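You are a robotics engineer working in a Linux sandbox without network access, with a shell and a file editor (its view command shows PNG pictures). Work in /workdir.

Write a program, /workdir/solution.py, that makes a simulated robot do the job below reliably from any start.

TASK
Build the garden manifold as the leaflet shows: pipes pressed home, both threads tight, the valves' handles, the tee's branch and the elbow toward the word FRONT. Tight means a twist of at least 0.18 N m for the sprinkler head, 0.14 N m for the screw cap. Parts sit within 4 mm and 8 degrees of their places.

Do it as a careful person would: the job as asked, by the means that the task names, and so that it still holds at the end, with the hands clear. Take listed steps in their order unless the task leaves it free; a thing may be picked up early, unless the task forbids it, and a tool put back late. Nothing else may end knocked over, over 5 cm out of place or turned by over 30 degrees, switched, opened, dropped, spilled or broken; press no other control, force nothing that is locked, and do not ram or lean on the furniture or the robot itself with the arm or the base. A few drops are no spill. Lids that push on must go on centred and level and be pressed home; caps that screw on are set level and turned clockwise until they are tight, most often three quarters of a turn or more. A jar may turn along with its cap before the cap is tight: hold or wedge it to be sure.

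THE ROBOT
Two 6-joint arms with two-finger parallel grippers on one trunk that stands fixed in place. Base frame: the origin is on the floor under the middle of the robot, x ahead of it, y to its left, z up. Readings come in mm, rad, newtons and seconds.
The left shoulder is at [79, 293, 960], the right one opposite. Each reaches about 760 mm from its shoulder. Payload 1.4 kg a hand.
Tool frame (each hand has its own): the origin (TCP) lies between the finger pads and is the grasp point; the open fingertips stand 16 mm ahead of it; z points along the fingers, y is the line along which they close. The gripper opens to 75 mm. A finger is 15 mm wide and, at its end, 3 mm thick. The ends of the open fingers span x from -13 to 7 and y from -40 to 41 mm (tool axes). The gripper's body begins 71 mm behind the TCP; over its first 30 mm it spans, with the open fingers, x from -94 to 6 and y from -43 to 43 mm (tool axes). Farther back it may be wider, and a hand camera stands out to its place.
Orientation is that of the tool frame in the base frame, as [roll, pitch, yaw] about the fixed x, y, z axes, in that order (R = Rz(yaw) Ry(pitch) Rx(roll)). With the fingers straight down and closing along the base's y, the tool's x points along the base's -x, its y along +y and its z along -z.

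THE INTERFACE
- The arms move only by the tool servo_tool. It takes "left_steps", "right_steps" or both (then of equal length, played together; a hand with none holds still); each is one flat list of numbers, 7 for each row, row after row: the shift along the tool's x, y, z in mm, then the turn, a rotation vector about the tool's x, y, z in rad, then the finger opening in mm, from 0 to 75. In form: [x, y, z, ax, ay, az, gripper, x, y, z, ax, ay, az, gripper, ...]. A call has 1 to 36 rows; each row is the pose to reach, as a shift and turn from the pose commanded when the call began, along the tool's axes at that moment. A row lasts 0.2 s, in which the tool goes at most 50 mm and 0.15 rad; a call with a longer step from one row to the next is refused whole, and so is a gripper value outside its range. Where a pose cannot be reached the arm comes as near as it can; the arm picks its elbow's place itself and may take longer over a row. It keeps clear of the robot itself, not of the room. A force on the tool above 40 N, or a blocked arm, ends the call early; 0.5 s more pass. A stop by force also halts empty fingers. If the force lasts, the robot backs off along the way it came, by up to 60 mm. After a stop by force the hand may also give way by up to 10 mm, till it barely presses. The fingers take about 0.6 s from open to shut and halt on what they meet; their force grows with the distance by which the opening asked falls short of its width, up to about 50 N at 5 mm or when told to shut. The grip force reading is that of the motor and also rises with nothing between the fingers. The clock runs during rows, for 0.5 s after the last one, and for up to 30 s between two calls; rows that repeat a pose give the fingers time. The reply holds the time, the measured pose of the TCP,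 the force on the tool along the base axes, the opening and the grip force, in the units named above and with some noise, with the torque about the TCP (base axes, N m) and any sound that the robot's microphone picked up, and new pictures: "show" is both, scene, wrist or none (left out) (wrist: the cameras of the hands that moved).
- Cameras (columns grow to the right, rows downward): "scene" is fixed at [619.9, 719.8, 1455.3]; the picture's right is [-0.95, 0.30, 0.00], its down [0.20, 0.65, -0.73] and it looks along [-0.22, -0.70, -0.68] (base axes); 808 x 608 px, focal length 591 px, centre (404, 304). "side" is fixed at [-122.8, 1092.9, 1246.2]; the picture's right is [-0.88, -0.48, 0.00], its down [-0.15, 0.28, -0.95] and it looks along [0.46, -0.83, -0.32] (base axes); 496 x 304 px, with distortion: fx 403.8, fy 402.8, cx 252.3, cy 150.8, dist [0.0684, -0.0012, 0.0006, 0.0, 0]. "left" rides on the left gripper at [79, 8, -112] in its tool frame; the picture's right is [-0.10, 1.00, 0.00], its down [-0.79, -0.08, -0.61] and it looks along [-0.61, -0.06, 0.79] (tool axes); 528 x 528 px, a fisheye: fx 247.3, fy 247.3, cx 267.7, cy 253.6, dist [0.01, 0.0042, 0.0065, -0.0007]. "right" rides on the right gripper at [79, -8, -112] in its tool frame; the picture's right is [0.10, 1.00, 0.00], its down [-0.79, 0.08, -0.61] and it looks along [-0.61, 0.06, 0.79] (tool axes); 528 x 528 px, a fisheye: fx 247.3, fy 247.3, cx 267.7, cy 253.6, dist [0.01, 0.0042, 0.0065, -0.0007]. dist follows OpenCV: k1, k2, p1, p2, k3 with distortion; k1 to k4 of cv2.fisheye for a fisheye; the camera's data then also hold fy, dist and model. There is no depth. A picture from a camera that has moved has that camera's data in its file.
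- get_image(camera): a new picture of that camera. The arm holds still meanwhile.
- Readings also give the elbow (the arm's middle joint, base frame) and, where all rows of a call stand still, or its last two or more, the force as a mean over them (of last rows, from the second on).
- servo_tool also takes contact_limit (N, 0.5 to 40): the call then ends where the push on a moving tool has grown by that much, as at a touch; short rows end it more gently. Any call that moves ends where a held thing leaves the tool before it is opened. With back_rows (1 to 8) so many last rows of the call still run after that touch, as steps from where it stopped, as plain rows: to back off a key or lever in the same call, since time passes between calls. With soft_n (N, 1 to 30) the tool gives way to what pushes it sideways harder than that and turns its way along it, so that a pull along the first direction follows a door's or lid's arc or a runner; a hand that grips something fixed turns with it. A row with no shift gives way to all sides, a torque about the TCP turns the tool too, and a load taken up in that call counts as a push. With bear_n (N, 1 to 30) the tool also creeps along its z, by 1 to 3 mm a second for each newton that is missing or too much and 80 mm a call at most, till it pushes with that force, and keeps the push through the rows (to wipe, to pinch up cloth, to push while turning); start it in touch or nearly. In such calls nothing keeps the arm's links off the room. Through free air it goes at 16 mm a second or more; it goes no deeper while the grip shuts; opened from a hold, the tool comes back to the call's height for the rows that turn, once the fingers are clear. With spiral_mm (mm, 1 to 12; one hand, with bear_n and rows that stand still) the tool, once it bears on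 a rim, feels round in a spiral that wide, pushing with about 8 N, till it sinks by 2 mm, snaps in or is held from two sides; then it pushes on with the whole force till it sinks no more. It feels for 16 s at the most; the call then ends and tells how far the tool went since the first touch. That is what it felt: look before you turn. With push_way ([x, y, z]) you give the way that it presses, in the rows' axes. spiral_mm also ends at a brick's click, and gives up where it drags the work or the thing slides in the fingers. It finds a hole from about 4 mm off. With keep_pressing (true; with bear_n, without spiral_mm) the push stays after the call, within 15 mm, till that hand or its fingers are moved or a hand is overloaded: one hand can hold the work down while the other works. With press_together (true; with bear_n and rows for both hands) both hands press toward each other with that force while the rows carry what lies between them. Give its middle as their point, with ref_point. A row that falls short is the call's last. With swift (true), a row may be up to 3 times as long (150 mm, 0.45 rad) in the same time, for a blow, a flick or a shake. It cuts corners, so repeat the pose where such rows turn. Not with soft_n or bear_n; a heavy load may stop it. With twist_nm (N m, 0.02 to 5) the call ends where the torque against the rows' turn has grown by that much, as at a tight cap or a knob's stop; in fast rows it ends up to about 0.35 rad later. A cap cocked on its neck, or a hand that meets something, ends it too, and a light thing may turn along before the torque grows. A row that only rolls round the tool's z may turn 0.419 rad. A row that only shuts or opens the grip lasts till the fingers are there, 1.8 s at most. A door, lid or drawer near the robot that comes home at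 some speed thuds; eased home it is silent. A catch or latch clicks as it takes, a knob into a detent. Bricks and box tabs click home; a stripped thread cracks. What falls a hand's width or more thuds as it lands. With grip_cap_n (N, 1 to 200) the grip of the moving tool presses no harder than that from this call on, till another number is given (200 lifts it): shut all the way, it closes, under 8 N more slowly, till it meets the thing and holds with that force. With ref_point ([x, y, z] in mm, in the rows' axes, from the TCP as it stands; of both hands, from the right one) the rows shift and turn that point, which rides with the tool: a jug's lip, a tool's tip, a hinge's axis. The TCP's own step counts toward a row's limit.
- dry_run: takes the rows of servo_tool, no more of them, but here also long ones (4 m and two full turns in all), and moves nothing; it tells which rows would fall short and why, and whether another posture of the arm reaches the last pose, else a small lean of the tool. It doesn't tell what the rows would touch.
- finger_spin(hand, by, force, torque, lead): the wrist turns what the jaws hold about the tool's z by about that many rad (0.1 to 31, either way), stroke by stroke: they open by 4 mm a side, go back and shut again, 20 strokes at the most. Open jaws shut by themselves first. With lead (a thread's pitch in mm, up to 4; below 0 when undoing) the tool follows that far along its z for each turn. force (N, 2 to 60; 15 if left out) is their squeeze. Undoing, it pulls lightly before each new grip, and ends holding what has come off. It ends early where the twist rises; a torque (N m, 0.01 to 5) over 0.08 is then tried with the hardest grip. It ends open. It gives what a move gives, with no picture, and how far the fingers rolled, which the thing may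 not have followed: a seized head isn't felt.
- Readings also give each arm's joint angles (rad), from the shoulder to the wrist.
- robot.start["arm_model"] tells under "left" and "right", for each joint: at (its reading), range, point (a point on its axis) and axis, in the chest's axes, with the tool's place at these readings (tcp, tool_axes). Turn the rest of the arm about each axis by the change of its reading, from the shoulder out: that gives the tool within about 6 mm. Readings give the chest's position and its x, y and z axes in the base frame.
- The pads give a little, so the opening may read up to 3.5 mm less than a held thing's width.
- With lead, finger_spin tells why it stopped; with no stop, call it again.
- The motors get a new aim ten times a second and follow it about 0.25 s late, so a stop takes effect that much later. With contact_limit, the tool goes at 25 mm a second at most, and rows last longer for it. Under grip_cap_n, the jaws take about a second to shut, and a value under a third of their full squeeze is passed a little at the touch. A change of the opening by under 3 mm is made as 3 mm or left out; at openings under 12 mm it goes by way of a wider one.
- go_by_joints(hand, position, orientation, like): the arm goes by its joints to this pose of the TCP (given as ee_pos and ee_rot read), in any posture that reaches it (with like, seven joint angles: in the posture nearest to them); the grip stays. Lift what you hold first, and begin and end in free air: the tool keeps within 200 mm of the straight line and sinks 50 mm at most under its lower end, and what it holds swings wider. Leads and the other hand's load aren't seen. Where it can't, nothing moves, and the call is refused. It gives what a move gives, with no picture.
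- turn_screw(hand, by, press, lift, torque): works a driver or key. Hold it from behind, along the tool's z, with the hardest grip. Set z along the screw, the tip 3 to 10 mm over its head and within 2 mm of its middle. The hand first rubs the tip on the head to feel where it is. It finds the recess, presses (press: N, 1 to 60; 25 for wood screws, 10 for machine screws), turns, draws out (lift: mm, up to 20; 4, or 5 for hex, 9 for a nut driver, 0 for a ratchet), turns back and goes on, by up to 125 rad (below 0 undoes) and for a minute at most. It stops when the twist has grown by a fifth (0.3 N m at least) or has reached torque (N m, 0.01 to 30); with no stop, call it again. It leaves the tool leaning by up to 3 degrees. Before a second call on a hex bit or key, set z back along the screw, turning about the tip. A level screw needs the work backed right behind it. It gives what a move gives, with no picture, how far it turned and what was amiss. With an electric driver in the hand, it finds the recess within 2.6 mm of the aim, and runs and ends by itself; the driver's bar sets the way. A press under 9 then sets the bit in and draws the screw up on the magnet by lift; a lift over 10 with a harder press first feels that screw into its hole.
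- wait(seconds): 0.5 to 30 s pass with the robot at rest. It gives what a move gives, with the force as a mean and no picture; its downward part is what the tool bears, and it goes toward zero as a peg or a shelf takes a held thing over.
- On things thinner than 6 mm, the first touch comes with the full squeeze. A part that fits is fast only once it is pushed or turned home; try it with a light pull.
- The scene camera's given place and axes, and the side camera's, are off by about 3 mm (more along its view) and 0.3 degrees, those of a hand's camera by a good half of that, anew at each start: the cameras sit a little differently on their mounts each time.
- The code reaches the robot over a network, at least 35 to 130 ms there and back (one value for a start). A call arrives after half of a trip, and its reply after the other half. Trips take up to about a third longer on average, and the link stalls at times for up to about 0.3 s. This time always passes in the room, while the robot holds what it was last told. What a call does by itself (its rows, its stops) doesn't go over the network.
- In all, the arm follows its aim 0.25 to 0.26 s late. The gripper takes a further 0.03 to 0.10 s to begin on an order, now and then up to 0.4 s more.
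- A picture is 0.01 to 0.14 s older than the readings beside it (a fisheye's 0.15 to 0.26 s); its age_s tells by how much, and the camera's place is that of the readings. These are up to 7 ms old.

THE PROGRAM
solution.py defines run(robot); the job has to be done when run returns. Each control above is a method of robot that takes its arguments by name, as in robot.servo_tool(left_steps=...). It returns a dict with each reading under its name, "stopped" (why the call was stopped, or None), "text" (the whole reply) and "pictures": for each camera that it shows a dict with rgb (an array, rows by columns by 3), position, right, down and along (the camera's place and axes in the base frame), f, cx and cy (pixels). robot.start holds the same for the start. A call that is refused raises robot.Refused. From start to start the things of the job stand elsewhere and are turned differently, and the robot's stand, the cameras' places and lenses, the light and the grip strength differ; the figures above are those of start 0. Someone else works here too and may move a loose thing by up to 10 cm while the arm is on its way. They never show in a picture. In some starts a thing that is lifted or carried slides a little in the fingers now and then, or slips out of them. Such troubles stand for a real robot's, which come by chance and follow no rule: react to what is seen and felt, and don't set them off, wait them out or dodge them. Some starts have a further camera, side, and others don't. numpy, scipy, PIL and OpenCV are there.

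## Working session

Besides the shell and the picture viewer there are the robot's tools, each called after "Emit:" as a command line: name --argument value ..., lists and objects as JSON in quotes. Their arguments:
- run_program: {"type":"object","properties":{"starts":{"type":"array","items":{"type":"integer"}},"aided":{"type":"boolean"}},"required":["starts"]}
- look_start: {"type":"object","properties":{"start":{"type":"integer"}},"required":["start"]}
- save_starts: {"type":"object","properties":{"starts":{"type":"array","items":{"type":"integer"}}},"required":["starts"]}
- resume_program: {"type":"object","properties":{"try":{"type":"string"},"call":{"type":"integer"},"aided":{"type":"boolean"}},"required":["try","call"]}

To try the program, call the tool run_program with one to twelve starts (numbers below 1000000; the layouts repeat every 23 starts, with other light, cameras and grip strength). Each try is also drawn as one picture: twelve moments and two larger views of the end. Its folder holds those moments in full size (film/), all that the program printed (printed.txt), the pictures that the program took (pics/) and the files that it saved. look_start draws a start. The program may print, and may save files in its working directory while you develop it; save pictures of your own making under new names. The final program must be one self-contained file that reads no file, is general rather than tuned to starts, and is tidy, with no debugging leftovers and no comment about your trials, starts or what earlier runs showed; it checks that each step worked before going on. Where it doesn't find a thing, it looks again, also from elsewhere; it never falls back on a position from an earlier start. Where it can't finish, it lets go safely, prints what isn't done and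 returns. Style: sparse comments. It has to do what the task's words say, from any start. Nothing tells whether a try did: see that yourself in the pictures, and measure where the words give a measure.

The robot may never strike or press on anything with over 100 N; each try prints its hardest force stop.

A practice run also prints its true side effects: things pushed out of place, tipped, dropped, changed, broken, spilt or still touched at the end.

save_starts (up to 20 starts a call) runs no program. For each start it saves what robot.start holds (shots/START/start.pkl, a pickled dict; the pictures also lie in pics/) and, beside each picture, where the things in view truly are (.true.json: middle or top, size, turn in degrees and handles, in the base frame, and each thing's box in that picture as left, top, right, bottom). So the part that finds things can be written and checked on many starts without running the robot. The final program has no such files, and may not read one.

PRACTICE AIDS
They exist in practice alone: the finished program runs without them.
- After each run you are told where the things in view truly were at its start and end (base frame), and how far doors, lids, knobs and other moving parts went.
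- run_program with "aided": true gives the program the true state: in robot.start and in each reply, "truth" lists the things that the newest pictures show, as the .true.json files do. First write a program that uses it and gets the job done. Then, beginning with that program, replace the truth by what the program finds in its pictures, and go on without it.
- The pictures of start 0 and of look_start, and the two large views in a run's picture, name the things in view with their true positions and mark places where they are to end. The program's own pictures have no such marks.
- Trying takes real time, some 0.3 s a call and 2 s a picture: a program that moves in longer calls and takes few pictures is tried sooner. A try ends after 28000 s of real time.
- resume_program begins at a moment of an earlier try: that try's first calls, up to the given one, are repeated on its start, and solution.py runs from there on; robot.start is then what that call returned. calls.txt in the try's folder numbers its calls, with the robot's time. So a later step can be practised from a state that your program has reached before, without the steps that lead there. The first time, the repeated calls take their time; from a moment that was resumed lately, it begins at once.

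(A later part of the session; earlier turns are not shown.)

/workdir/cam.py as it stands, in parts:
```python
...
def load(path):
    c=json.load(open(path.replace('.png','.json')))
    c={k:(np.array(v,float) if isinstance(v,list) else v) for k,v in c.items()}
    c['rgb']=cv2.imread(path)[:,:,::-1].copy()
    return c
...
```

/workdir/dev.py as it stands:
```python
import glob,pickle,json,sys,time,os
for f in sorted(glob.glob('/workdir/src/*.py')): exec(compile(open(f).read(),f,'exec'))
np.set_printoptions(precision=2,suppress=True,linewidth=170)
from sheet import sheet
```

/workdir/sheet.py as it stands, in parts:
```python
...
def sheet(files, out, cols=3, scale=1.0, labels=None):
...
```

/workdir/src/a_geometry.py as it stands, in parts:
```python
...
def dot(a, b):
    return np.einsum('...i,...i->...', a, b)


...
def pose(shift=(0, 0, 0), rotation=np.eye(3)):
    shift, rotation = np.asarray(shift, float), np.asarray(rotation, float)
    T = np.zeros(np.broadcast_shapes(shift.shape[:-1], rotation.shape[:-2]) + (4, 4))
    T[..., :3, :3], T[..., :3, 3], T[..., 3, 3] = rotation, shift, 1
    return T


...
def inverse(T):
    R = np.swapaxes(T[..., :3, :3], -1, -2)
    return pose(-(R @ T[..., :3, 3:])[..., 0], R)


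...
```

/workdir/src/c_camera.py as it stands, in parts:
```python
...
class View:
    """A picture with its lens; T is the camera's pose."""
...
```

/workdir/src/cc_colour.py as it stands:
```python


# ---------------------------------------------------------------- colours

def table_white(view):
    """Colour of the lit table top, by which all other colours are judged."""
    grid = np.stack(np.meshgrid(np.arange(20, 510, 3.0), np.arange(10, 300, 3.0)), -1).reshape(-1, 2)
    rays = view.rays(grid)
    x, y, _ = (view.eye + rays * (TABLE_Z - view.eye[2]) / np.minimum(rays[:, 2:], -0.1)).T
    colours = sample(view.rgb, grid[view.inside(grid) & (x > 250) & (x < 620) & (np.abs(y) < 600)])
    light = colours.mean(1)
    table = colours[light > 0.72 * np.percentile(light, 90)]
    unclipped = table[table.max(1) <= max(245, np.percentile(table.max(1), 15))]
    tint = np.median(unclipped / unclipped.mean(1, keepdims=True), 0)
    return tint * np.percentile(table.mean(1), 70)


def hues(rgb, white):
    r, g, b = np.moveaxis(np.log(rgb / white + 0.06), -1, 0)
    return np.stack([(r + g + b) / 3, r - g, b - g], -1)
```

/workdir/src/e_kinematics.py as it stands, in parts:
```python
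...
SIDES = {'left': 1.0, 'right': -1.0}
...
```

```bash
cd /workdir && cat dv.py dv2.py x_survey.py sheet.py; cat armfit.py | head -80; ls runs | tail -40
```

```text
from dev import *
exec(open('/workdir/models_dev.py').read())
import os
if os.path.exists('/workdir/D.json'): D.update(json.load(open('/workdir/D.json')))
SH=build(D)
def truth_pose(t,shape):
    R=turn(2,t['yaw']*DEG)
    if t['name']=='manifold header': R=turn(2,t['yaw']*DEG)
    if t['tilt']>60 and t['tilt']<120: R=turn(2,t['yaw']*DEG)@turn(1,t['tilt']*DEG)
    if t['tilt']>170: R=R@turn(0,np.pi)
    return shifted(R,np.array(t['centre'])-apply(R,shape.centre))
def gripper_shape(gap):
    s=[]
    for k in (-1,1):
        y=k*gap/2
        s+=block([(4,y,17),(-3,y,17),(-3,y+3*k,17),(4,y+3*k,17),(15,y,-68),(-46,y,-46),(-20,y+27*k,-43),(15,y+20*k,-68)],ROBOT)
    s+=box((-100,-10),(-48,48),(-200,-70),ROBOT)
    return Shape(s)
def draw(view,o=None,scale=2,pts=None):
    im=cv2.resize((255*(view.rgb/255)**.75).astype(np.uint8)[:,:,::-1],None,fx=scale,fy=scale,interpolation=cv2.INTER_CUBIC)
    if o is not None:
        for p in view.project(o.points()): cv2.circle(im,tuple(((p+.5)*scale-.5).round().astype(int)),1 if scale>2 else 0,(0,255,0),-1)
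    if pts is not None:
        for p in pts: cv2.circle(im,tuple(((p+.5)*scale-.5).round().astype(int)),1 if scale>2 else 0,(255,0,255),-1)
    return im
def draw(view,o=None,scale=2,pts=None,col=(0,255,0)):
    im=cv2.resize((255*(view.rgb/255)**.75).astype(np.uint8)[:,:,::-1],None,fx=scale,fy=scale,interpolation=cv2.INTER_CUBIC)
    if o is not None:
        for p,n in zip(view.project(o.points()),o.normals):
            t=np.array([n[1],-n[0]])*.9
            a,b=[tuple((((p+k*t+.5)*scale-.5)*16).round().astype(int)) for k in (-1,1)]
            cv2.line(im,a,b,col,1,cv2.LINE_AA,4)
    if pts is not None:
        for p in pts: cv2.circle(im,tuple(((p+.5)*scale-.5).round().astype(int)),1 if scale>2 else 0,(255,0,255),-1)
    return im
def edge_maps(view,blur=1.5):
    im=cv2.GaussianBlur(np.log(view.rgb+25),(0,0),1.0)
    gx,gy=cv2.Sobel(im,cv2.CV_32F,1,0)/8,cv2.Sobel(im,cv2.CV_32F,0,1)/8
    a,b,c=(gx*gx).sum(2),(gx*gy).sum(2),(gy*gy).sum(2)
    m=np.sqrt(a+c); sat=m/(m+.08)
    u,w=(a-c)/(a+c+1e-9)*sat,2*b/(a+c+1e-9)*sat
    return cv2.GaussianBlur(np.dstack([u,w]),(0,0),blur)
def coarse(view,o,rng=7,step=1.0):
    E=edge_maps(view,2.0); n=o.normals; k=np.random.default_rng(0).permutation(len(n))[:500]; n=n[k]
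    f=np.c_[n[:,0]**2-n[:,1]**2,2*n[:,0]*n[:,1]]*o.length[k,None]
    P=o.points()[k]; T0=view.T
    p0=view.project(P); J=np.stack([(view.project(P,nudged(T0,np.r_[0,0,0,e*.02]))-view.project(P,nudged(T0,np.r_[0,0,0,-e*.02])))/.04 for e in np.eye(3)],-1)
    g=np.arange(-rng,rng+.01,step)*DEG; W=np.stack(np.meshgrid(g,g,g),-1).reshape(-1,3); W=W[norm(W)<=rng*DEG*1.1]
    px=p0+np.einsum('nij,wj->wni',J,W)
    s=(sample(E,px)*f).sum((1,2))/o.length[k].sum()
    view.T=nudged(T0,np.r_[0,0,0,W[s.argmax()]]); return s.max(),W[s.argmax()]/DEG
def match0(view,o,reach):
    s=np.arange(-reach-1.5,reach+1.6,.5); n=o.normals; t=n@[[0,1],[-1,0]]
    p=view.project(o.points())
    prof=sum(sample(view.rgb,p[:,None]+s[:,None]*n[:,None]+k*t[:,None]) for k in (-.8,.8))/2
    GAM=float(os.environ.get('GAM',1.7)); lum=prof[:,1:-1].mean(-1); prof=255*(prof/255)**GAM
    g=norm(prof[:,2:]-prof[:,:-2]); s=s[1:-1]
    g[:,1:-1]=(g[:,2:]+2*g[:,1:-1]+g[:,:-2])/4
    a,b,c=g[:,:-2],g[:,1:-1],g[:,2:]
    peak=(b>a)&(b>=c); off=s[1:-1]+.25*(a-c)/np.minimum(a-2*b+c,-1e-6)
    st=b/(GAM*((lum[:,1:-1]+10)/255)**(GAM-1))/(lum[:,1:-1]+40); st=peak*st**2/(st**2+.12**2)*np.minimum(st/.3+.5,2)
    return p,np.where(peak,off,0),st
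def jac(view,o):
    P=o.points(); p=view.project(P)
    G=np.stack([dot(view.project(P+.01*e)-p,o.normals)/.01 for e in np.eye(3)],-1)
    return P,p,G
def soft(r,off,st,sig):
    d=off-r[:,None]; w=st*np.exp(-.5*(d/sig)**2); tot=w.sum(1)
    return (w*d).sum(1)/(tot+1e-9),tot/(tot+.15)*np.minimum(1,(w*st).sum(1)/(tot+1e-9))
def fit(view,movable,fixed,among,Tprior,cs=(5,.1),iters=((6,4),(4,2),(3,1.2),(3,.8))):
    """movable: list of (body,Tprior,sigmas)"""
    for reach,sig in iters:
        o=Outline(view,[m[0] for m in movable]+fixed,among)
        if len(o.owner)<20: return o,None
        p0,off,st=match0(view,o,reach)
        for it in range(3):
            P,p,G=jac(view,o); r,w=soft(dot(p-p0,o.normals),off,st,sig); w=w*o.length/3/max(sig,1)**2
            J=[-np.c_[G,np.cross(P-view.eye,G)]]; pr=[offset(view.T,Tprior)]; sg=[np.repeat(cs,3)]
            for b,T,s in movable:
                J.append(np.c_[G,np.cross(P-b.T[:3,3],G)]*(o.owner==among.index(b))[:,None]); pr.append(offset(b.T,T)); sg.append(s)
            J=np.hstack(J); pr=np.concatenate(pr); I=1/np.concatenate(sg)**2
            H=J.T@(J*w[:,None])+np.diag(I)
            x=np.linalg.solve(H,J.T@(w*r)-I*pr)
            view.T=nudged(view.T,x[:6])
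            for k,m in enumerate(movable): m[0].T=nudged(m[0].T,x[6+6*k:12+6*k])
    o.w,o.r=w,r
    return o,np.linalg.inv(H)
def gripper_shape(gap):
    s=[]
    for k in (-1,1):
        y=k*gap/2
        s+=block([(5,y-k*1.5,18),(-7,y-k*1.5,14),(-7,y+5*k,14),(5,y+5*k,18),(17,y-k*1.5,-68),(-50,y-k*1.5,-42),(-4,y+32*k,-40),(17,y+24*k,-68)],ROBOT)
    s+=box((-100,-6),(-52,52),(-200,-66),ROBOT)
    return Shape(s)
def truth_bodies(truths):
    seen={}
    for tr in truths:
        for t in tr: seen.setdefault((t['name'],tuple(np.round(np.array(t['centre'])/1))),t)
    T=[]
    for t in seen.values():
        if not any(u['name']==t['name'] and norm(np.array(u['centre'])-t['centre'])<10 for u in T): T.append(t)
    B=[]
    for t in T:
        if t['name'] not in SH: continue
        b=Body(t['name'],SH[t['name']],truth_pose(t,SH[t['name']])); b.t=t
        b.sig=np.array([.4,.4,.1,.002,.002,.01]); b.ok=True
        if t['tilt']>0: b.sig=np.array([.5,.5,.5,.1,.1,.1]); b.ok=t['tilt']<6 or (t['tilt']==90 and 'pipe' in t['name'])
        if 90>t['tilt']>0: b.T=shifted(b.T,0)
        B.append(b)
    w=[b for b in B if b.name=='rubber washer']; lp=[b for b in B if b.name=='long pipe']
    def add(n,T,s): b=Body(n,SH[n],T); b.sig=np.array(s); b.ok=True; B.append(b)
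    if w: add('fboard',pose([w[0].T[0,3]+89.5,w[0].T[1,3]-55,720])@turn(2,-np.pi/2),[3,3,.05,.001,.001,.005])
    if len(lp)==2:
        P=pose([*(lp[0].T[:2,3]+lp[1].T[:2,3])/2,720])@turn(2,lp[0].t['yaw']*DEG)
        add('pboard',P@pose([0,-80,0]),[3,3,.05,.001,.001,.01])
        for xy in ((-32,-109.5),(32,-142.5)): add('stub pipe',P@pose([*xy,9]),[1.5,1.5,.1,.002,.002,.005])
    return B
def load_calib(S=(28,30,39,1,21,12)):
    V,BT=pickle.load(open('/workdir/calib.pkl','rb')); views=[]; BS={}
    for s in S:
        L=pickle.load(open(f'/workdir/runs/006_start{s}/log.pkl','rb')); BS[s]=truth_bodies([l['truth'] for l in L])
        for b,T in zip(BS[s],BT[s]): b.T=T
        for i,l in enumerate(L):
            if (s,i) in V:
                v=View(l['pic']); v.T0=v.T; v.T=V[s,i][0]; v.s,v.i,v.h,v.read,v.true=s,i,l['hand'],V[s,i][2],V[s,i][1]
                v.G=Body('g',gripper_shape(l['gap']),v.true); v.B=BS[s]; v.F=l['F']; views.append(v)
    return views,BS
def zoomv(v,P,half=45,n=300,o=None,gam=.65):
    d=unit(P-v.eye); dist=norm(P-v.eye); r=unit(np.cross(d,UP)); dn=np.cross(d,r); g=np.linspace(-half,half,n)
    Q=P+g[None,:,None]*r+g[:,None,None]*dn; q=v.project(Q).astype(np.float32)
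    im=cv2.remap(np.ascontiguousarray(v.rgb[:,:,::-1]),q[...,0],q[...,1],cv2.INTER_CUBIC); im=(255*(im.clip(0,255)/255)**gam).astype(np.uint8)
    if o is not None:
        X=o.points()-v.eye; X=X/(X@d)[:,None]*dist; uv=(np.c_[X@r,X@dn]+half)/(2*half)*(n-1)
        for p in uv[(np.abs(uv)<2000).all(1)]: cv2.circle(im,tuple((p*16).round().astype(int)),12,(0,255,0),-1,cv2.LINE_AA,4)
    return im
from dev import *
NAMES={'manifold header':'header','threaded adaptor':'adaptor','rubber washer':'washer','blue-handled stop valve':'blue valve','red-handled stop valve':'red valve','banded tee':'tee','spout elbow':'elbow'}
def merge_truth(truths):
    T=[]
    for tr in truths:
        for t in tr:
            if not any(u['name']==NAMES.get(t['name'],t['name']) and norm(np.array(u['centre'])-t['centre'])<10 for u in T): T.append({**t,'name':NAMES.get(t['name'],t['name'])})
    return [t for t in T if t['name'] in SHAPES]
def truth_pose(t):
    R=turn(2,t['yaw']*DEG); shape=SHAPES[t['name']]
    if 60<t['tilt']<120: R=R@turn(1,t['tilt']*DEG)
    if t['tilt']>170: R=R@turn(0,np.pi)
    return shifted(R,np.array(t['centre'])-apply(R,shape.centre))
def truth_bodies(truths,stubs=True):
    B=[]
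    for t in merge_truth(truths):
        b=Body(t['name'],SHAPES[t['name']],truth_pose(t)); b.t=t; b.ok=t['tilt']<6 or (t['tilt']==90 and 'pipe' in t['name']); B.append(b)
    w=[b for b in B if b.name=='washer']; lp=[b for b in B if b.name=='long pipe']
    def add(n,T,ok=True): b=Body(n,SHAPES[n],T); b.ok=ok; b.t=None; B.append(b)
    if w: add('fittings board',pose([*w[0].T[:2,3],720])@turn(2,w[0].t['yaw']*DEG)@pose([54.55,88.15,0]))
    if len(lp)==2:
        P=pose([*(lp[0].T[:2,3]+lp[1].T[:2,3])/2,720])@turn(2,lp[0].t['yaw']*DEG)
        add('pipe board',P@pose([0,-77.5,0]))
        if stubs:
            for xy in ((-32,-109.5),(32,-142.5)): add('stub pipe',P@pose([*xy,9]),False)
    return B
def draw(view,o=None,scale=2,col=(0,255,0),im=None):
    if im is None: im=cv2.resize((255*(view.rgb/255)**.75).astype(np.uint8)[:,:,::-1],None,fx=scale,fy=scale,interpolation=cv2.INTER_CUBIC)
    if o is not None:
        for p,n in zip(view.project(o.points()),o.normals):
            t=np.array([n[1],-n[0]])*.9
            a,b=[tuple((((p+k*t+.5)*scale-.5)*16).round().astype(int)) for k in (-1,1)]
            cv2.line(im,a,b,col,1,cv2.LINE_AA,4)
    return im
def survey_logs():
    return {int(f.split('start')[1].split('/')[0]):pickle.load(open(f,'rb')) for f in sorted(glob.glob('/workdir/runs/00[89]_start*/log.pkl'))}
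import pickle
def run(robot):
    LOG=[]
    def rd(r,h): return pose(r[h+'_ee_pos'],Rotation.from_euler('xyz',r[h+'_ee_rot']).as_matrix())
    C={h:rd(robot.start,h) for h in SIDES}; TR=[robot.start['truth']]
    def go(G,tag):
        args={}; G={h:pose(g[:3])@leaning(g[3]*DEG,g[4]*DEG) for h,g in G.items()}
        for h in G:
            while solve_joints(h,G[h])[1]<.05: G[h]=G[h]@turn(1,-.05)
        n=int(max(max(norm(offset(G[h],C[h])[:3])/40,norm(offset(G[h],C[h])[3:])/.12) for h in G))+1
        for h in G:
            T=np.array([nudged(C[h],offset(G[h],C[h])*min(1,k/n)) for k in range(1,n+3)]); rel=inverse(C[h])@T
            args[h+'_steps']=[float(x) for x in np.c_[rel[:,:3,3],Rotation.from_matrix(rel[:,:3,:3]).as_rotvec(),np.full(len(T),75)].ravel()]; C[h]=T[-1]
        r=robot.servo_tool(**args,show='wrist'); TR.append(r['truth'])
        if r['stopped'] or 'reach' in r['text']: print(tag,r['text'][:200])
        for h in G: LOG.append(dict(tag=tag,hand=h,pic=r['pictures'][h],pose=rd(r,h),truth=r['truth'],gap=r[h+'_finger_gap']))
    go({'left':(370,330,1000,0,10),'right':(370,-330,1000,0,10)},'first')
    T={t['name']:t for tr in TR for t in tr}
    x,y=T['rubber washer']['centre'][:2]; hx,hy=T['manifold header']['centre'][:2]; px,py=x+90,y+637
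    go({'left':(px-15,py+80,925,-10,20),'right':(x+72,y-145,905,10,20)},'a')
    go({'left':(px+80,py,900,0,35),'right':(x+195,y-55,875,0,35)},'b')
    go({'left':(px-15,py-80,925,10,20),'right':(x+72,y+35,905,-10,20)},'c')
    go({'left':(hx-30,hy+140,930,-15,25),'right':(hx-30,hy-140,930,15,25)},'h')
    go({'left':(hx-10,hy+150,850,-30,45),'right':(hx-10,hy-150,850,30,45)},'g')
    pickle.dump(LOG,open('log.pkl','wb'))
import sys, cv2, numpy as np
def sheet(files, out, cols=3, scale=1.0, labels=None):
    ims=[cv2.imread(f) if isinstance(f,str) else f for f in files]
    h=max(i.shape[0] for i in ims); w=max(i.shape[1] for i in ims)
    rows=(len(ims)+cols-1)//cols
    S=np.zeros((rows*h,cols*w,3),np.uint8)
    for k,i in enumerate(ims):
        i=i.copy()
        if labels: cv2.putText(i,str(labels[k]),(5,22),0,0.7,(0,255,255),2)
        S[k//cols*h:k//cols*h+i.shape[0],k%cols*w:k%cols*w+i.shape[1]]=i
    if scale!=1: S=cv2.resize(S,None,fx=scale,fy=scale,interpolation=cv2.INTER_AREA if scale<1 else cv2.INTER_CUBIC)
    cv2.imwrite(out,S)
from dv import *
import kin
V,BT=pickle.load(open('calib.pkl','rb'))
def joints(h,q):
    R=kin.Rz(q[0]); p0=np.array([60,300*kin.SIDE[h],960.]); p,Rt,pts=kin.fk(h,q)
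    R4=R@kin.Ry(q[1]+q[2]+q[3]-np.pi); R5=R4@kin.Rx(q[4]-np.pi/2)
    return np.array([p0,pts[0],pts[1],pts[2],pts[3],pts[3]]),np.array([UP,R[:,1],R[:,1],R[:,1],R4[:,0],R5[:,2]]),p,Rt,pts
groups=sorted({(k[0],v[3]) for k,v in V.items()})
def design(kind):
    rows=[];ys=[];gi=[];last={}
    for (s,i),(Tc,Tt,Tr,h,qq) in V.items():
        q,_=kin.ik(h,Tr[:3,3],Tr[:3,:3]); P,A,p,R,pts=joints(h,q)
        J=np.c_[np.cross(A,p-P),A].T
        cam=p+R@[79,0,-112]
        M=np.zeros((6,6)); M[:3,:3]=R; M[3:,3:]=R; M[:3,3:]=np.cross(R.T,p-cam).T
        Bm=np.eye(6); Bm[:3,3:]=np.cross(np.eye(3),p-P[0]).T
        masses=[(pts[0]+pts[1])/2,(pts[1]+pts[2])/2,pts[3],p+R@[-44,0,-90]]
        tq=np.array([[A[j]@np.cross(m-P[j],-UP)/1000*(j<=(1,2,3,5)[k]) for k,m in enumerate(masses)] for j in range(6)])
        sag=np.stack([J[:,j]*tq[j,k] for j,k in ((1,0),(1,1),(1,2),(2,1),(2,2),(3,3),(4,3),(5,3))],1)
        lq,ld=last.get((s,h),(q,np.zeros(6))); dr=np.clip(ld+(q-lq)/(.2*DEG),-1,1); last[s,h]=(q,dr)
        if 'k' in kind: sag=np.c_[sag,J*dr*.1]
        if 'c' in kind: sag=np.c_[sag,J[:,1]*0+np.r_[0,0,100,0,0,0]*0]
        per=[J,M]+([Bm] if 'b' in kind else [])+([sag] if 'S' in kind else [])
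        if 'K' in kind: per.append(J*dr)
        if 'g' in kind: per.append(J*(q-[0,.8,1.5,.5,1.57,0]))
        if 'l' in kind: per.append(np.stack([np.r_[unit(pts[k+1]-pts[k]),0,0,0] for k in range(3)],1))
        rows.append((np.hstack(per),sag if 's' in kind else sag[:,:0])); ys.append(offset(Tt,Tr)); gi.append(groups.index((s,h)))
    return rows,np.array(ys),np.array(gi)
W=1/np.array([.7,.7,.7,.003,.003,.003])
for kind in ('sb','sbk','sbK','sbkg'):
    rows,ys,gi=design(kind); n=rows[0][0].shape[1]; m=rows[0][1].shape[1]; A=np.zeros((len(ys),6,n*len(groups)+m))
    for k,(a,b) in enumerate(rows): A[k,:,gi[k]*n:gi[k]*n+n]=a; A[k,:,A.shape[2]-m:]=b
    pr=[.05]*6+[2]*3+[.004]*3+([6]*3+[.03]*3 if 'b' in kind else [])+([.1]*8 if 'S' in kind else [])+([.003]*6 if 'K' in kind else [])+([.02]*6 if 'g' in kind else [])+([2]*3 if 'l' in kind else [])
    pr=np.r_[np.tile(pr,len(groups)),[.3]*m]; w=np.ones(len(ys))
    for it in range(4):
        Aw=(A*W[:,None]*w[:,None,None]).reshape(-1,A.shape[2]); x=np.linalg.solve(Aw.T@Aw+np.diag(1/pr**2),Aw.T@(ys*W*w[:,None]).ravel())
        r=ys-A@x; w=1/np.sqrt(1+(norm(r*W)/4)**2)
    sc=np.r_[1,1,1,[1/DEG]*3]
    print(kind,'med',1.48*np.median(np.abs(r),0)*sc,'rms',np.sqrt((r**2).mean(0))*sc,'shared',x[len(x)-m:]/DEG)
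    if kind in sys.argv[1:]:
        for g,gr in enumerate(groups): xx=x[g*n:g*n+n]; print('  ',gr,xx[:6]/DEG,xx[6:9],xx[9:12]/DEG,xx[18:]/DEG)
    if 0:
        for (key,rr,gg) in zip(V,r,gi):
            if key[0]==30: print(key,groups[gg][1][0],rr*sc)
003_start0
004_start28
004_start30
005_start1
005_start2
006_start1
006_start12
006_start21
006_start28
006_start30
006_start39
007_start1
007_start28
007_start30
008_start46
008_start47
008_start48
008_start49
008_start50
008_start51
008_start52
008_start53
008_start54
008_start55
008_start56
008_start57
009_start33
009_start38
009_start58
009_start59
009_start60
009_start62
009_start63
009_start64
009_start65
009_start66
009_start67
009_start68
```

View /workdir/start0/pics/000_scene.png

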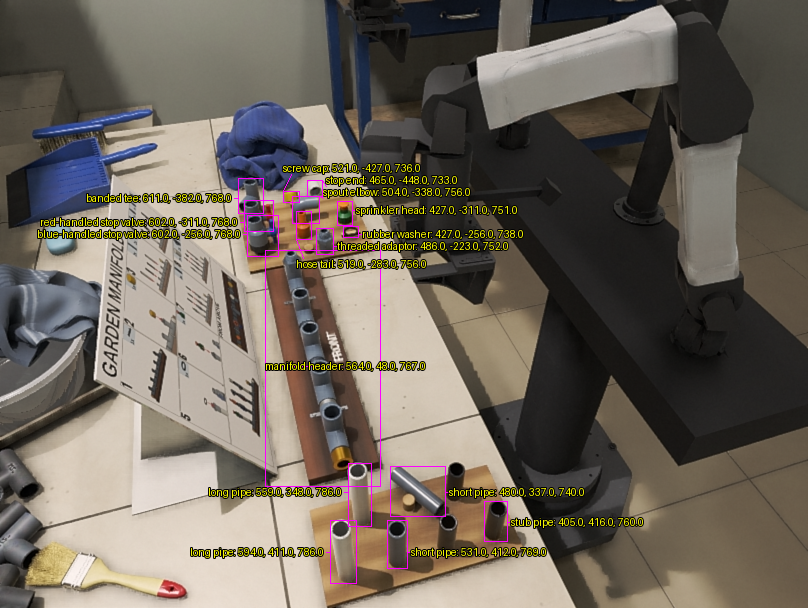

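```bash
cd /workdir && cat > t3.py <<'E'
from dv2 import *
L=pickle.load(open('runs/008_start46/log.pkl','rb'))
sheet([np.ascontiguousarray(l['pic']['rgb'][:,:,::-1]) for l in L],'v/a.png',cols=4,scale=.8,labels=[l['tag']+' '+l['hand'] for l in L])
E
python t3.py; cat reg.py col1.py; ls runs/008_start46 runs/008_start46/*; cat runs/008_start46/calls.txt
```

```text
from dv import coarse,fit
from dv2 import *
import dv
V,BT=pickle.load(open('calib.pkl','rb'))
_,BS=dv.load_calib()
for s,B in BS.items():
    w=[b for b in B if b.name=='rubber washer'][0]; f=[b for b in B if b.name=='fboard'][0]; p=[b for b in B if b.name=='pboard'][0]
    print(s,apply(inverse(f.T),w.T[:3,3]),[apply(inverse(p.T),b.T[:3,3])[:2] for b in B if b.name=='long pipe'])
R={}
for s,L in survey_logs().items():
    B=truth_bodies([l['truth'] for l in L]); Bok=[b for b in B if b.ok]; q=[]
    for i,l in enumerate(L):
        v=View(l['pic']); T0=v.T; G=Body('g',gripper(l['gap']),l['pose'])
        o=Outline(v,Bok,B+[G]); coarse(v,o,8); G.T=v.T@inverse(T0)@l['pose']; o,C=fit(v,[],Bok,B+[G],T0,cs=(8,.1))
        q.append(o.w.sum()/o.length.sum()*3); R[s,i]=(v.T,v.T@inverse(T0)@l['pose'],q[-1])
    print(s,'%.2f'%min(q),end='; ')
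pickle.dump(R,open('reg.pkl','wb'))
from dv2 import *
import dv
R=pickle.load(open('reg.pkl','rb')); items=[]
for s,L in survey_logs().items():
    B=truth_bodies([l['truth'] for l in L]); W={l['hand']:table_white(View(l['pic'])) for l in L[:2]}
    for i,l in enumerate(L):
        if R[s,i][2]<.6: continue
        v=View(l['pic']); v.T=R[s,i][0]; items.append((s,v,B,Body('g',gripper(75),R[s,i][1]),W[l['hand']]))
views,BS=dv.load_calib(); W={}
for v in views:
    W.setdefault((v.s,v.h),table_white(v))
    for b in v.B: b.name=NAMES.get(b.name,b.name); b.name={'fboard':'fittings board','pboard':'pipe board'}.get(b.name,b.name); b.shape=SHAPES[b.name]
    if v.i%2: items.append((v.s,v,v.B,Body('g',gripper(75),v.true),W[v.s,v.h]))
g=np.stack(np.meshgrid(np.arange(2,526,2),np.arange(2,320,2)),-1).astype(float); out=[]; rng=np.random.default_rng(0)
for s,v,B,G,white in items:
    rays=v.rays(g.reshape(-1,2)); d,ow,su,m=cast(B+[G],v.eye,rays)
    P=v.eye+rays*np.minimum(d,1e4)[:,None]; w=[b for b in B if b.name=='washer'][0].T[:3,3]
    tab=(ow==-1)&(P[:,0]>w[0]-50)&(P[:,0]<w[0]+215)&(P[:,1]>w[1]-200)&(P[:,1]<w[1]+680)
    m[tab]=TABLE; m[(d>380)]=UNKNOWN
    for k,b in enumerate(B):
        if not b.ok:
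            to=b.centre-v.eye; m[rays@to>np.sqrt(to@to-(b.shape.radius+3)**2)]=UNKNOWN
        if b.name=='washer': m[(ow==k)&(norm((P-b.centre)[:,:2])<11)]=UNKNOWN
        if b.name=='pipe board' and s>=33 and s!=39: m[(ow==k)&(apply(inverse(b.T),P)[:,1]<0)]=UNKNOWN
    m[(ow==len(B))&(su<32)]=UNKNOWN
    m=m.reshape(g.shape[:2]).astype(np.uint8); good=(cv2.erode(m,np.ones((3,3)))==cv2.dilate(m,np.ones((3,3))))&v.inside(g)&(m!=UNKNOWN)
    f=hues(sample(cv2.GaussianBlur(v.rgb,(0,0),.8),g[good]),white); m=m[good]
    k=np.concatenate([rng.permutation(np.flatnonzero(m==c))[:120] for c in range(16)])
    out.append(np.c_[f[k],m[k],np.full(len(k),s)])
X=np.concatenate(out); np.save('colours.npy',X); print(np.bincount(X[:,3].astype(int)))
COL={TABLE:(200,220,230),WOOD:(60,130,200),PLANK:(40,50,120),GREY:(150,130,120),BLACK:(70,70,70),WHITE:(255,255,255),YELLOW:(0,230,230),ORANGE:(0,110,255),GREEN:(0,170,0),RED:(0,0,220),BLUE:(255,60,0),BRASS:(0,150,150),HOLE:(150,0,150),ROBOT:(200,200,0)}
ims=[np.zeros((600,600,3),np.uint8) for _ in range(3)]
for x in X[rng.permutation(len(X))[:90000]]:
    for im,(u,w) in zip(ims,((x[1]*270+220,400+x[2]*220),(x[1]*270+220,30-x[0]*200+40),(x[2]*250+400,70-x[0]*200))):
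        if 0<=u<600 and 0<=w<600: im[int(w),int(u)]=COL[int(x[3])]
sheet(ims,'v/a.png',3,1)
runs/008_start46/calls.txt
runs/008_start46/film.png
runs/008_start46/log.pkl
runs/008_start46/printed.txt
runs/008_start46/solution.py

runs/008_start46:
calls.txt
film
film.png
log.pkl
pics
printed.txt
solution.py

runs/008_start46/film:
00_0s.png
01_0s.png
02_6s.png
03_6s.png
04_6s.png
05_6s.png
06_12s.png
07_12s.png
08_12s.png
09_12s.png
10_12s.png
11_12s.png

runs/008_start46/pics:
000_left.json
000_left.png
000_right.json
000_right.png
000_scene.json
000_scene.png
000_side.json
000_side.png
001_left.json
001_left.png
001_right.json
001_right.png
002_left.json
002_left.png
002_right.json
002_right.png
003_left.json
003_left.png
003_right.json
003_right.png
005_left.json
005_left.png
005_right.json
005_right.png
006_left.json
006_left.png
006_right.json
006_right.png
007_left.json
007_left.png
007_right.json
007_right.png
1 2.0 s servo_tool
2 4.2 s servo_tool
3 6.1 s servo_tool
4 7.9 s servo_tool
5 9.8 s servo_tool
6 11.6 s servo_tool
```

View /workdir/v/a.png

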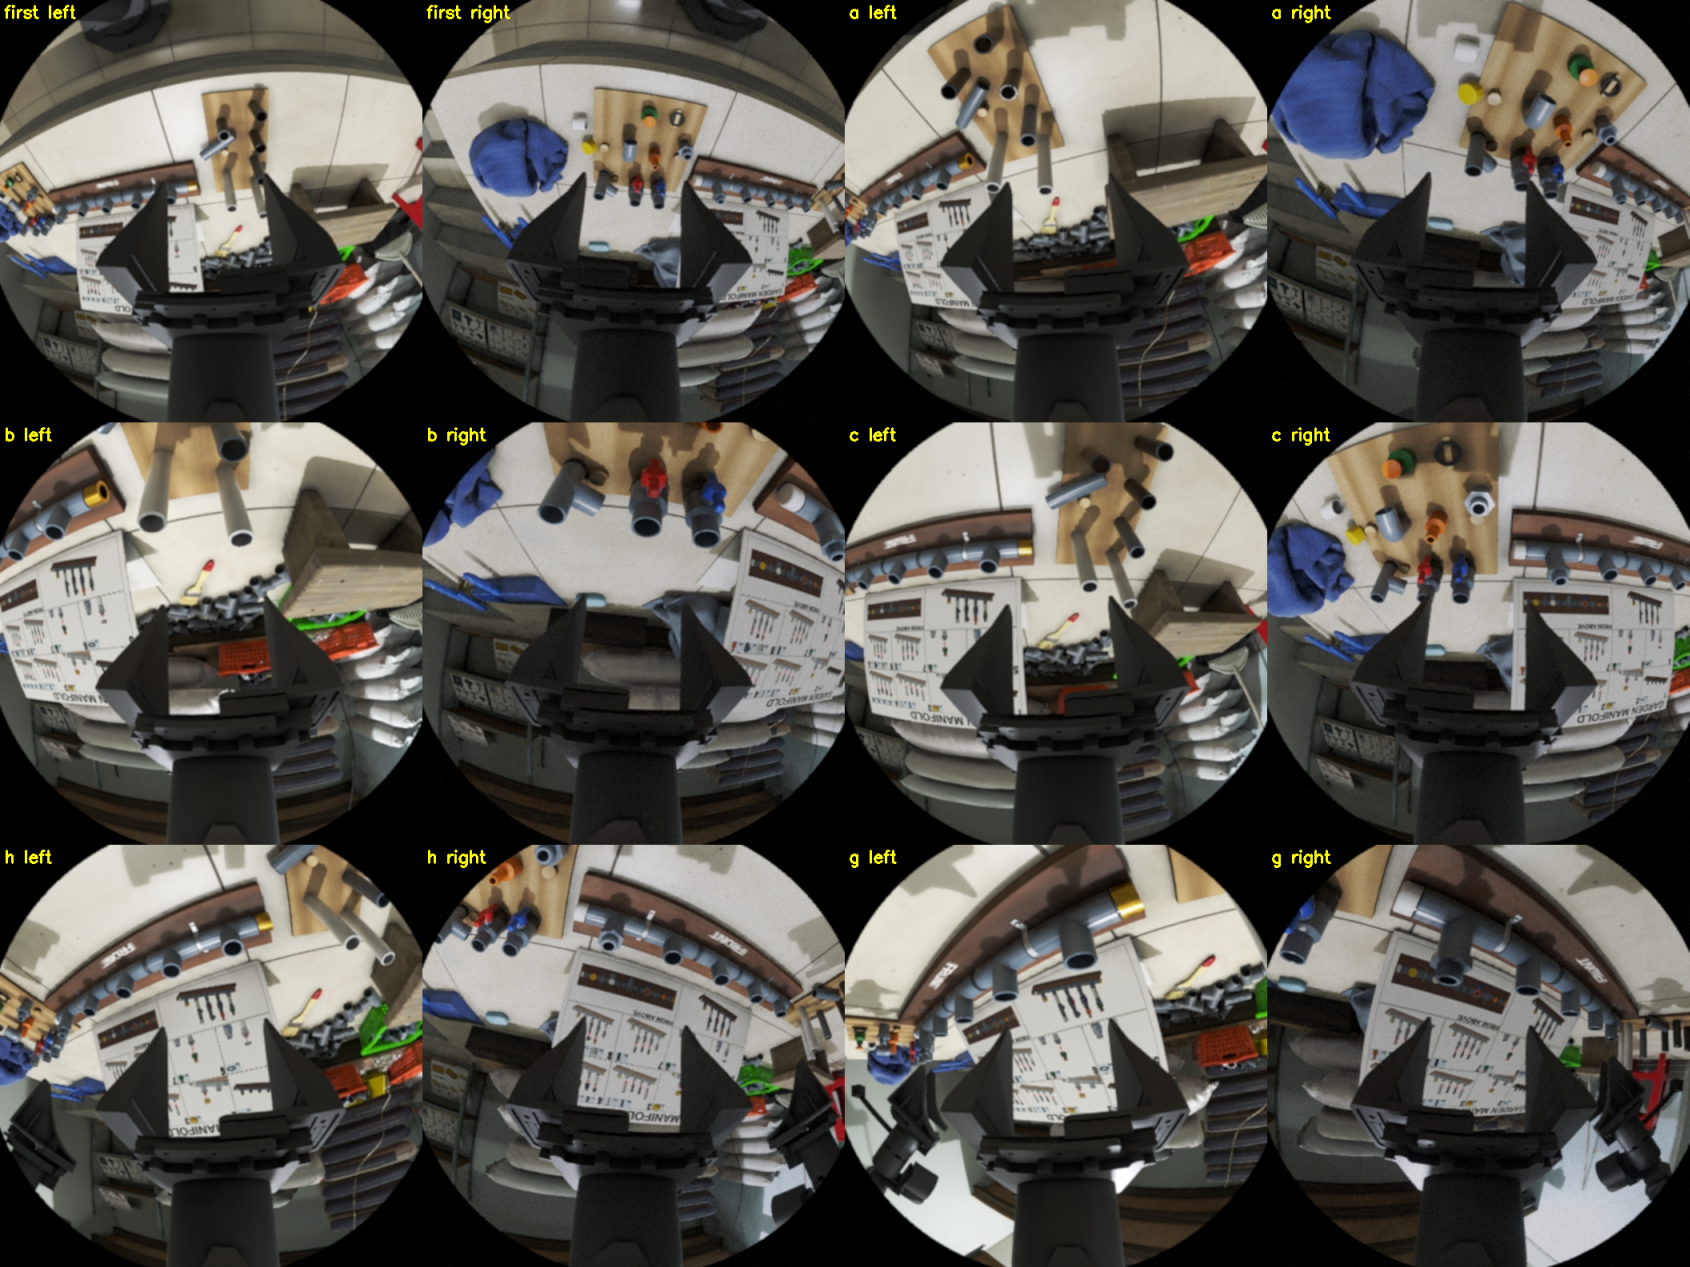

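```bash
cd /workdir && cat > col2.py <<'E'
from dv2 import *
X=np.load('colours.npy'); rng=np.random.default_rng(0)
names='TABLE WOOD PLANK GREY BLACK WHITE YELLOW ORANGE GREEN RED BLUE BRASS HOLE STEEL ROBOT'.split()
K=dict(TABLE=3,WOOD=2,PLANK=2,GREY=3,BLACK=2,WHITE=2,YELLOW=2,ORANGE=2,GREEN=1,RED=2,BLUE=2,BRASS=2,HOLE=1)
def em(x,k):
    o=np.argsort(x[:,0]); r=np.zeros((len(x),k))
    for j,c in enumerate(np.array_split(o,k)): r[c,j]=1
    for it in range(60):
        w=r.sum(0); mu=r.T@x/w[:,None]; C=np.array([((x-mu[j])*r[:,j:j+1]).T@(x-mu[j])/w[j]+np.diag([.08,.012,.012])**2 for j in range(k)])
        L=np.stack([w[j]/w.sum()*np.exp(-.5*dot((x-mu[j])@np.linalg.inv(C[j]),x-mu[j]))/np.sqrt(np.linalg.det(C[j])) for j in range(k)],1)
        r=L/(L.sum(1,keepdims=True)+.02*2)
    return w/w.sum(),mu,C
rows=[]
for n,k in K.items():
    x=X[X[:,3]==names.index(n),:3]; w,mu,C=em(x,k)
    for j in range(k):
        L=np.linalg.cholesky(C[j]); rows.append(f"    ({n}, "+', '.join('%g'%(round(v,2)+0) for v in [w[j],*mu[j]])+', '+', '.join('%g'%(round(v,3)+0) for v in L[np.tril_indices(3)])+'),')
print('\n'.join(rows))
E
python col2.py
```

```text
    (TABLE, 0.13, -0.45, 0.03, -0.07, 0.193, -0.002, 0.02, -0.009, -0.013, 0.032),
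    (TABLE, 0.86, -0.02, 0, -0.01, 0.135, -0.004, 0.015, 0.011, -0.008, 0.022),
    (TABLE, 0.01, 0.04, -0.08, 0.1, 0.101, -0.002, 0.015, 0.004, -0.008, 0.032),
    (WOOD, 0.39, -0.81, 0.18, -0.21, 0.233, 0.018, 0.032, 0.008, -0.016, 0.03),
    (WOOD, 0.61, -0.44, 0.2, -0.28, 0.159, -0.025, 0.031, -0.012, 0.008, 0.038),
    (PLANK, 0.41, -1.3, 0.19, -0.13, 0.42, -0.045, 0.052, 0.055, -0.049, 0.04),
    (PLANK, 0.59, -0.85, 0.22, -0.1, 0.16, 0.023, 0.047, -0.006, -0.028, 0.025),
    (GREY, 0.05, -0.97, 0.1, -0.12, 0.495, 0, 0.065, -0.012, -0.077, 0.056),
    (GREY, 0.67, -1.01, -0.04, 0.08, 0.234, -0.027, 0.043, 0.033, -0.039, 0.032),
    (GREY, 0.28, -0.4, -0.1, 0.15, 0.243, 0.011, 0.03, -0.009, -0.02, 0.024),
    (BLACK, 0.54, -1.84, 0.15, -0.19, 0.298, -0.006, 0.039, -0.006, -0.033, 0.049),
    (BLACK, 0.46, -1.42, 0.08, -0.1, 0.408, 0.008, 0.072, 0.002, -0.098, 0.045),
    (WHITE, 0.7, -0.62, 0.03, -0.04, 0.216, -0.011, 0.029, 0.011, -0.02, 0.028),
    (WHITE, 0.3, 0.06, -0.03, 0.06, 0.145, -0.004, 0.018, 0.013, -0.011, 0.021),
    (YELLOW, 0.14, -1.19, 0.2, -1.36, 0.203, 0.007, 0.045, 0.05, -0.086, 0.199),
    (YELLOW, 0.86, -0.49, 0.1, -1.26, 0.245, -0.039, 0.03, 0.184, 0.06, 0.224),
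    (ORANGE, 0.65, -1.22, 0.63, -0.92, 0.241, 0.033, 0.056, 0.007, -0.116, 0.123),
    (ORANGE, 0.35, -0.57, 0.53, -0.59, 0.215, -0.082, 0.072, 0.033, -0.02, 0.164),
    (GREEN, 1, -1.32, -0.5, -0.47, 0.265, -0.048, 0.132, 0.056, 0.017, 0.065),
    (RED, 0.74, -1.44, 1.12, -0.19, 0.183, 0.032, 0.113, 0.033, 0.007, 0.073),
    (RED, 0.26, -1.11, 1.11, -0.01, 0.242, -0.062, 0.128, 0.026, -0.005, 0.036),
    (BLUE, 0.56, -1.24, -0.22, 0.54, 0.202, -0.031, 0.085, 0.034, -0.071, 0.041),
    (BLUE, 0.44, -1.07, -0.37, 0.66, 0.235, -0.002, 0.086, 0.032, -0.049, 0.037),
    (BRASS, 0.63, -1.11, 0.27, -0.93, 0.341, -0.016, 0.04, 0.02, 0.023, 0.137),
    (BRASS, 0.37, -0.24, 0.12, -0.69, 0.245, -0.064, 0.039, 0.218, -0.092, 0.14),
    (HOLE, 1, -1.74, -0.09, 0.11, 0.312, -0.003, 0.052, 0.01, -0.04, 0.041),
```

```bash
cd /workdir && df -h . | tail -1; du -sh runs; python - <<'E'
from dev import *
s=pickle.load(open('shots/3/start.pkl','rb'))
for k,v in s.items():
    if k not in('pictures','text','arm_model'): print(k,v)
p=s['pictures']['left']; print({k:v for k,v in p.items() if k!='rgb'}, p['rgb'].dtype)
import cv2
print(np.abs(cv2.imread(glob.glob('shots/3/pics/*left.png')[0])[:,:,::-1].astype(int)-p['rgb']).max())
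for n in range(6):
    s=pickle.load(open(f'shots/{n}/start.pkl','rb'))
    print(s['chest position'],s['left_ee_pos'],s['right_ee_pos'],[ (inverse(pose(s[h+'_ee_pos'],Rotation.from_euler('xyz',s[h+'_ee_rot']).as_matrix()))@View(s['pictures'][h]).T)[:3,3] for h in SIDES])
E
python armfit.py sbk | head -20; cat x_fric.py
```

```text
/dev/vda        252G  2.7G   79G   4% /
886M	runs
stopped None
clock 0.0
left_ee_pos [269.2, 452.4, 986.5]
left_ee_rot [3.128, -0.002, -3.136]
left_wrist_force [0.5, -0.1, 0.1]
left_wrist_torque [-0.03, 0.01, -0.01]
left_finger_gap 75.0
left_grasp_force 0.2
left_joint angles [-0.536, 0.084, 0.0, 1.712, 1.34, 1.583, -0.532]
left_elbow [96.1, 321.0, 1223.1]
right_ee_pos [339.2, -199.5, 948.6]
right_ee_rot [3.136, -0.002, -3.142]
right_wrist_force [-0.3, 0.3, 0.0]
right_wrist_torque [-0.02, -0.02, 0.05]
right_finger_gap 75.0
right_grasp_force 0.1
right_joint angles [0.298, 0.26, 0.0, 1.656, 1.225, 1.564, 0.298]
right_elbow [144.0, -274.4, 1215.1]
chest position [-0.2, -0.2, 960.0]
chest axes [[1.0, -0.0002, 0.0], [0.0002, 1.0, 0.0], [0.0, 0.0, 1.0]]
{'position': array([ 189.7,  458.1, 1099.1]), 'right': array([0.09, 1.  , 0.01]), 'down': array([ 0.79, -0.08,  0.61]), 'along': array([ 0.61, -0.05, -0.79]), 'f': 247.3, 'cx': 267.7, 'cy': 253.6, 'fy': 247.3, 'dist': array([ 0.01,  0.  ,  0.01, -0.  ]), 'model': 'fisheye', 'age_s': 0.238} uint8
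0
[-0.0, -0.1, 959.8] [356.5, 172.1, 949.2] [268.3, -454.9, 1018.5] [array([  78.81,    6.96, -112.52]), array([  78.18,   -7.15, -113.1 ])]
[-0.1, 0.0, 960.1] [255.8, 474.8, 1014.7] [299.7, -144.2, 1005.7] [array([  78.51,    7.21, -112.66]), array([  78.43,   -7.17, -112.95])]
[-0.0, 0.0, 959.9] [271.7, 38.8, 950.9] [256.5, -588.1, 950.0] [array([  78.38,    7.71, -112.36]), array([  79.27,   -7.19, -113.12])]
[-0.2, -0.2, 960.0] [269.2, 452.4, 986.5] [339.2, -199.5, 948.6] [array([  79.69,    7.67, -112.35]), array([  78.22,   -8.2 , -112.89])]
[0.2, 0.0, 960.2] [316.9, 533.3, 948.6] [336.2, -511.3, 948.8] [array([  79.04,    7.48, -112.61]), array([  77.93,   -7.56, -113.25])]
[0.1, 0.0, 960.0] [265.2, 71.9, 1003.1] [311.8, -241.1, 1010.7] [array([  79.4 ,    7.98, -112.79]), array([  78.94,   -8.89, -113.28])]
sb med [0.42 0.98 0.33 0.07 0.1  0.16] rms [1.35 1.   0.76 0.15 0.34 0.28] shared [ 9.44 -2.95 -0.36 -6.24  5.81  0.65 -0.61  0.  ]
sbk med [0.27 0.3  0.28 0.07 0.1  0.08] rms [1.3  0.62 0.71 0.14 0.33 0.28] shared [ 1.74 -0.26  0.38 -2.62  2.34  1.71  2.4   0.   -1.53 -0.34 -0.14 -0.03 -0.57 -0.28]
   (1, 'left') [ 0.21  1.65  0.18 -0.53 -1.22 -1.61] [-1.72  0.93  1.01] [ 0.01 -0.09 -0.02] []
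   (1, 'right') [-0.27  0.22 -0.11 -2.67  0.62 -0.69] [-0.15 -0.96  0.83] [-0.07  0.04  0.03] []
   (12, 'left') [ 0.41 -0.11  0.13 -3.99 -0.77 -6.03] [ 0.54 -0.27 -1.72] [-0.21  0.07  0.05] []
   (12, 'right') [-0.11  1.3   0.06 -1.58  0.76  2.64] [ 3.29 -0.79  0.1 ] [-0.15 -0.12  0.01] []
   (21, 'left') [ 0.29  0.33 -0.26  0.73 -1.2   1.78] [-0.08  0.6   0.02] [ 0.15 -0.02 -0.03] []
   (21, 'right') [-0.31  0.43 -0.59  0.29  1.9  -1.22] [ 0.97 -1.23  0.21] [-0.11 -0.06  0.04] []
   (28, 'left') [-0.24  0.71 -0.28 -2.66  0.88 -0.8 ] [-2.2  -0.02  1.25] [ 0.04 -0.04  0.01] []
   (28, 'right') [-0.48  0.33 -0.07  2.42  2.19 -0.09] [-0.41 -0.04 -0.51] [-0.11  0.05  0.  ] []
   (30, 'left') [ 0.52  0.07 -0.2   2.34 -2.99  0.55] [-3.74 -0.5   3.22] [-0.31  0.09  0.01] []
   (30, 'right') [-0.16  0.06  0.07  3.37  0.87 -0.86] [ 3.27  1.33 -2.8 ] [ 0.06 -0.04 -0.03] []
   (39, 'left') [-0.13  1.02 -0.18  3.12  1.51  1.42] [ 0.94 -0.7  -0.19] [-0.02 -0.07  0.01] []
   (39, 'right') [ 0.1   0.76 -0.01 -1.96 -0.62  1.05] [ 0.34 -0.26  1.13] [-0.07  0.    0.  ] []
sbK med [0.27 0.31 0.27 0.07 0.1  0.07] rms [1.29 0.6  0.72 0.14 0.33 0.28] shared [ 1.71 -0.27  0.4  -2.81  2.5   1.65  2.46  0.  ]
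sbkg med [0.29 0.31 0.3  0.07 0.09 0.07] rms [1.23 0.63 0.66 0.14 0.3  0.27] shared [ 3.07 -1.25 -0.24 -5.22  3.03  2.82  3.53  0.   -1.53 -0.32 -0.13 -0.04 -0.56 -0.32]
import pickle
def run(robot):
    LOG=[]
    def rd(r,h): return pose(r[h+'_ee_pos'],Rotation.from_euler('xyz',r[h+'_ee_rot']).as_matrix())
    C={h:rd(robot.start,h) for h in SIDES}
    def send(Q,tag,**kw):
        args={}
        for h in SIDES:
            T=links(h,np.array(Q[h]))[6]; rel=inverse(C[h])@T
            args[h+'_steps']=[float(x) for x in np.c_[rel[:,:3,3],Rotation.from_matrix(rel[:,:3,:3]).as_rotvec(),np.full(len(T),75)].ravel()]; C[h]=T[-1]
        r=robot.servo_tool(**args,**kw)
        if r['stopped'] or 'reach' in r['text']: print(r['text'][:300])
        LOG.append((tag,r['clock'],{h:(Q[h][-1],solve_joints(h,rd(r,h))[0],r[h+'_joint angles'],r[h+'_wrist_force']) for h in SIDES}))
    for x,z,tilt,hd in ((480,960,30,-20),(400,900,10,0),(560,980,50,-35)):
        q1={h:solve_joints(h,pose([x,s*170,z])@leaning(s*hd*DEG,tilt*DEG))[0] for h,s in SIDES.items()}
        q0={h:solve_joints(h,C[h])[0] for h in SIDES}
        send({h:np.linspace(q0[h],q1[h],21)[1:] for h in SIDES},'go')
        for k in range(4): send({h:[q1[h]] for h in SIDES},'hold')
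        for d in list(range(1,7))+list(range(5,-7,-1))+list(range(-5,7)): send({h:[q1[h]+d*.3*DEG] for h in SIDES},'step')
        for k in range(4): send({h:[q1[h]+1.8*DEG] for h in SIDES},'hold')
        rng=np.random.default_rng(x)
        for k in range(16):
            d=rng.uniform(-2,2,6)*DEG; q0={h:solve_joints(h,C[h])[0] for h in SIDES}
            send({h:np.linspace(q0[h],q1[h]+d,3 if k<8 else 7)[1:] for h in SIDES},'rand')
    pickle.dump(LOG,open('log.pkl','wb'))
```

```bash
cd /workdir && python col2.py > /tmp/gmm.txt && python - <<'E'
rows=open('/tmp/gmm.txt').read()
s=open('src/cc_colour.py').read()
s=s.replace("def table_white(view):",'''# material, weight, mean of (log brightness, red - green, blue - green) against the table, Cholesky factor
COLOURS = (
'''+rows+''')
LEVELS = 56


def table_white(view):''',1).replace("colours\n\n#","colours\n\n#")
s=s[:s.index('def hues')]+'''class Palette:
    """How well a colour of one camera suits each material, from 0 to 1."""

    def __init__(self, view):
        steps = 255 * ((np.arange(LEVELS) + 0.5) / LEVELS) ** 2
        r, g, b = (np.log(c.ravel() / white + 0.06)
                   for c, white in zip(np.meshgrid(steps, steps, steps, indexing='ij'), table_white(view)))
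        hues = np.stack([(r + g + b) / 3, r - g, b - g], -1)
        density = np.zeros((LEVELS ** 3, UNKNOWN + 1), np.float32)
        for material, weight, *numbers in COLOURS:
            L = np.zeros((3, 3))
            L[np.tril_indices(3)] = numbers[3:]
            z = (hues - numbers[:3]) @ np.linalg.inv(L).T
            density[:, material] += weight / np.linalg.det(L) * (1 + dot(z, z) / 7) ** -5
        self.table = density / (density.max(1, keepdims=True) + 0.3)
        self.table[:, UNKNOWN] = 1

    @staticmethod
    def index(rgb):
        r, g, b = np.moveaxis((np.sqrt(np.maximum(rgb, 0) / 255.1) * LEVELS).astype(np.int32), -1, 0)
        return (r * LEVELS + g) * LEVELS + b

    def suits(self, rgb, material):
        return self.table[self.index(rgb), material]
'''
open('src/cc_colour.py','w').write(s)
E
cat > t3.py <<'E'
from dv2 import *
COL=np.array([(200,220,230),(60,130,200),(40,50,120),(150,130,120),(20,20,20),(255,255,255),(0,230,230),(0,110,255),(0,170,0),(0,0,220),(255,60,0),(0,150,150),(150,0,150),(0,255,0)],np.uint8)
ims=[]
for f,i in (('008_start46',3),('009_start38',7),('009_start66',3),('009_start33',2),('008_start49',7),('008_start53',6)):
    L=pickle.load(open(f'runs/{f}/log.pkl','rb')); t=time.time(); pal=Palette(View(L[i%2]['pic'])); print(time.time()-t)
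    v=View(L[i]['pic']); s=pal.table[pal.index(cv2.GaussianBlur(v.rgb,(0,0),.7))][...,:14]; s[...,13]=.3
    ims+= [v.rgb[:300,:,::-1].astype(np.uint8),COL[s.argmax(-1)][:300]]
sheet(ims,'v/a.png',cols=4,scale=.85)
E
python t3.py
```

```text
0.1581127643585205
0.13729143142700195
0.12739300727844238
0.1307685375213623
0.12772107124328613
0.12304472923278809
```

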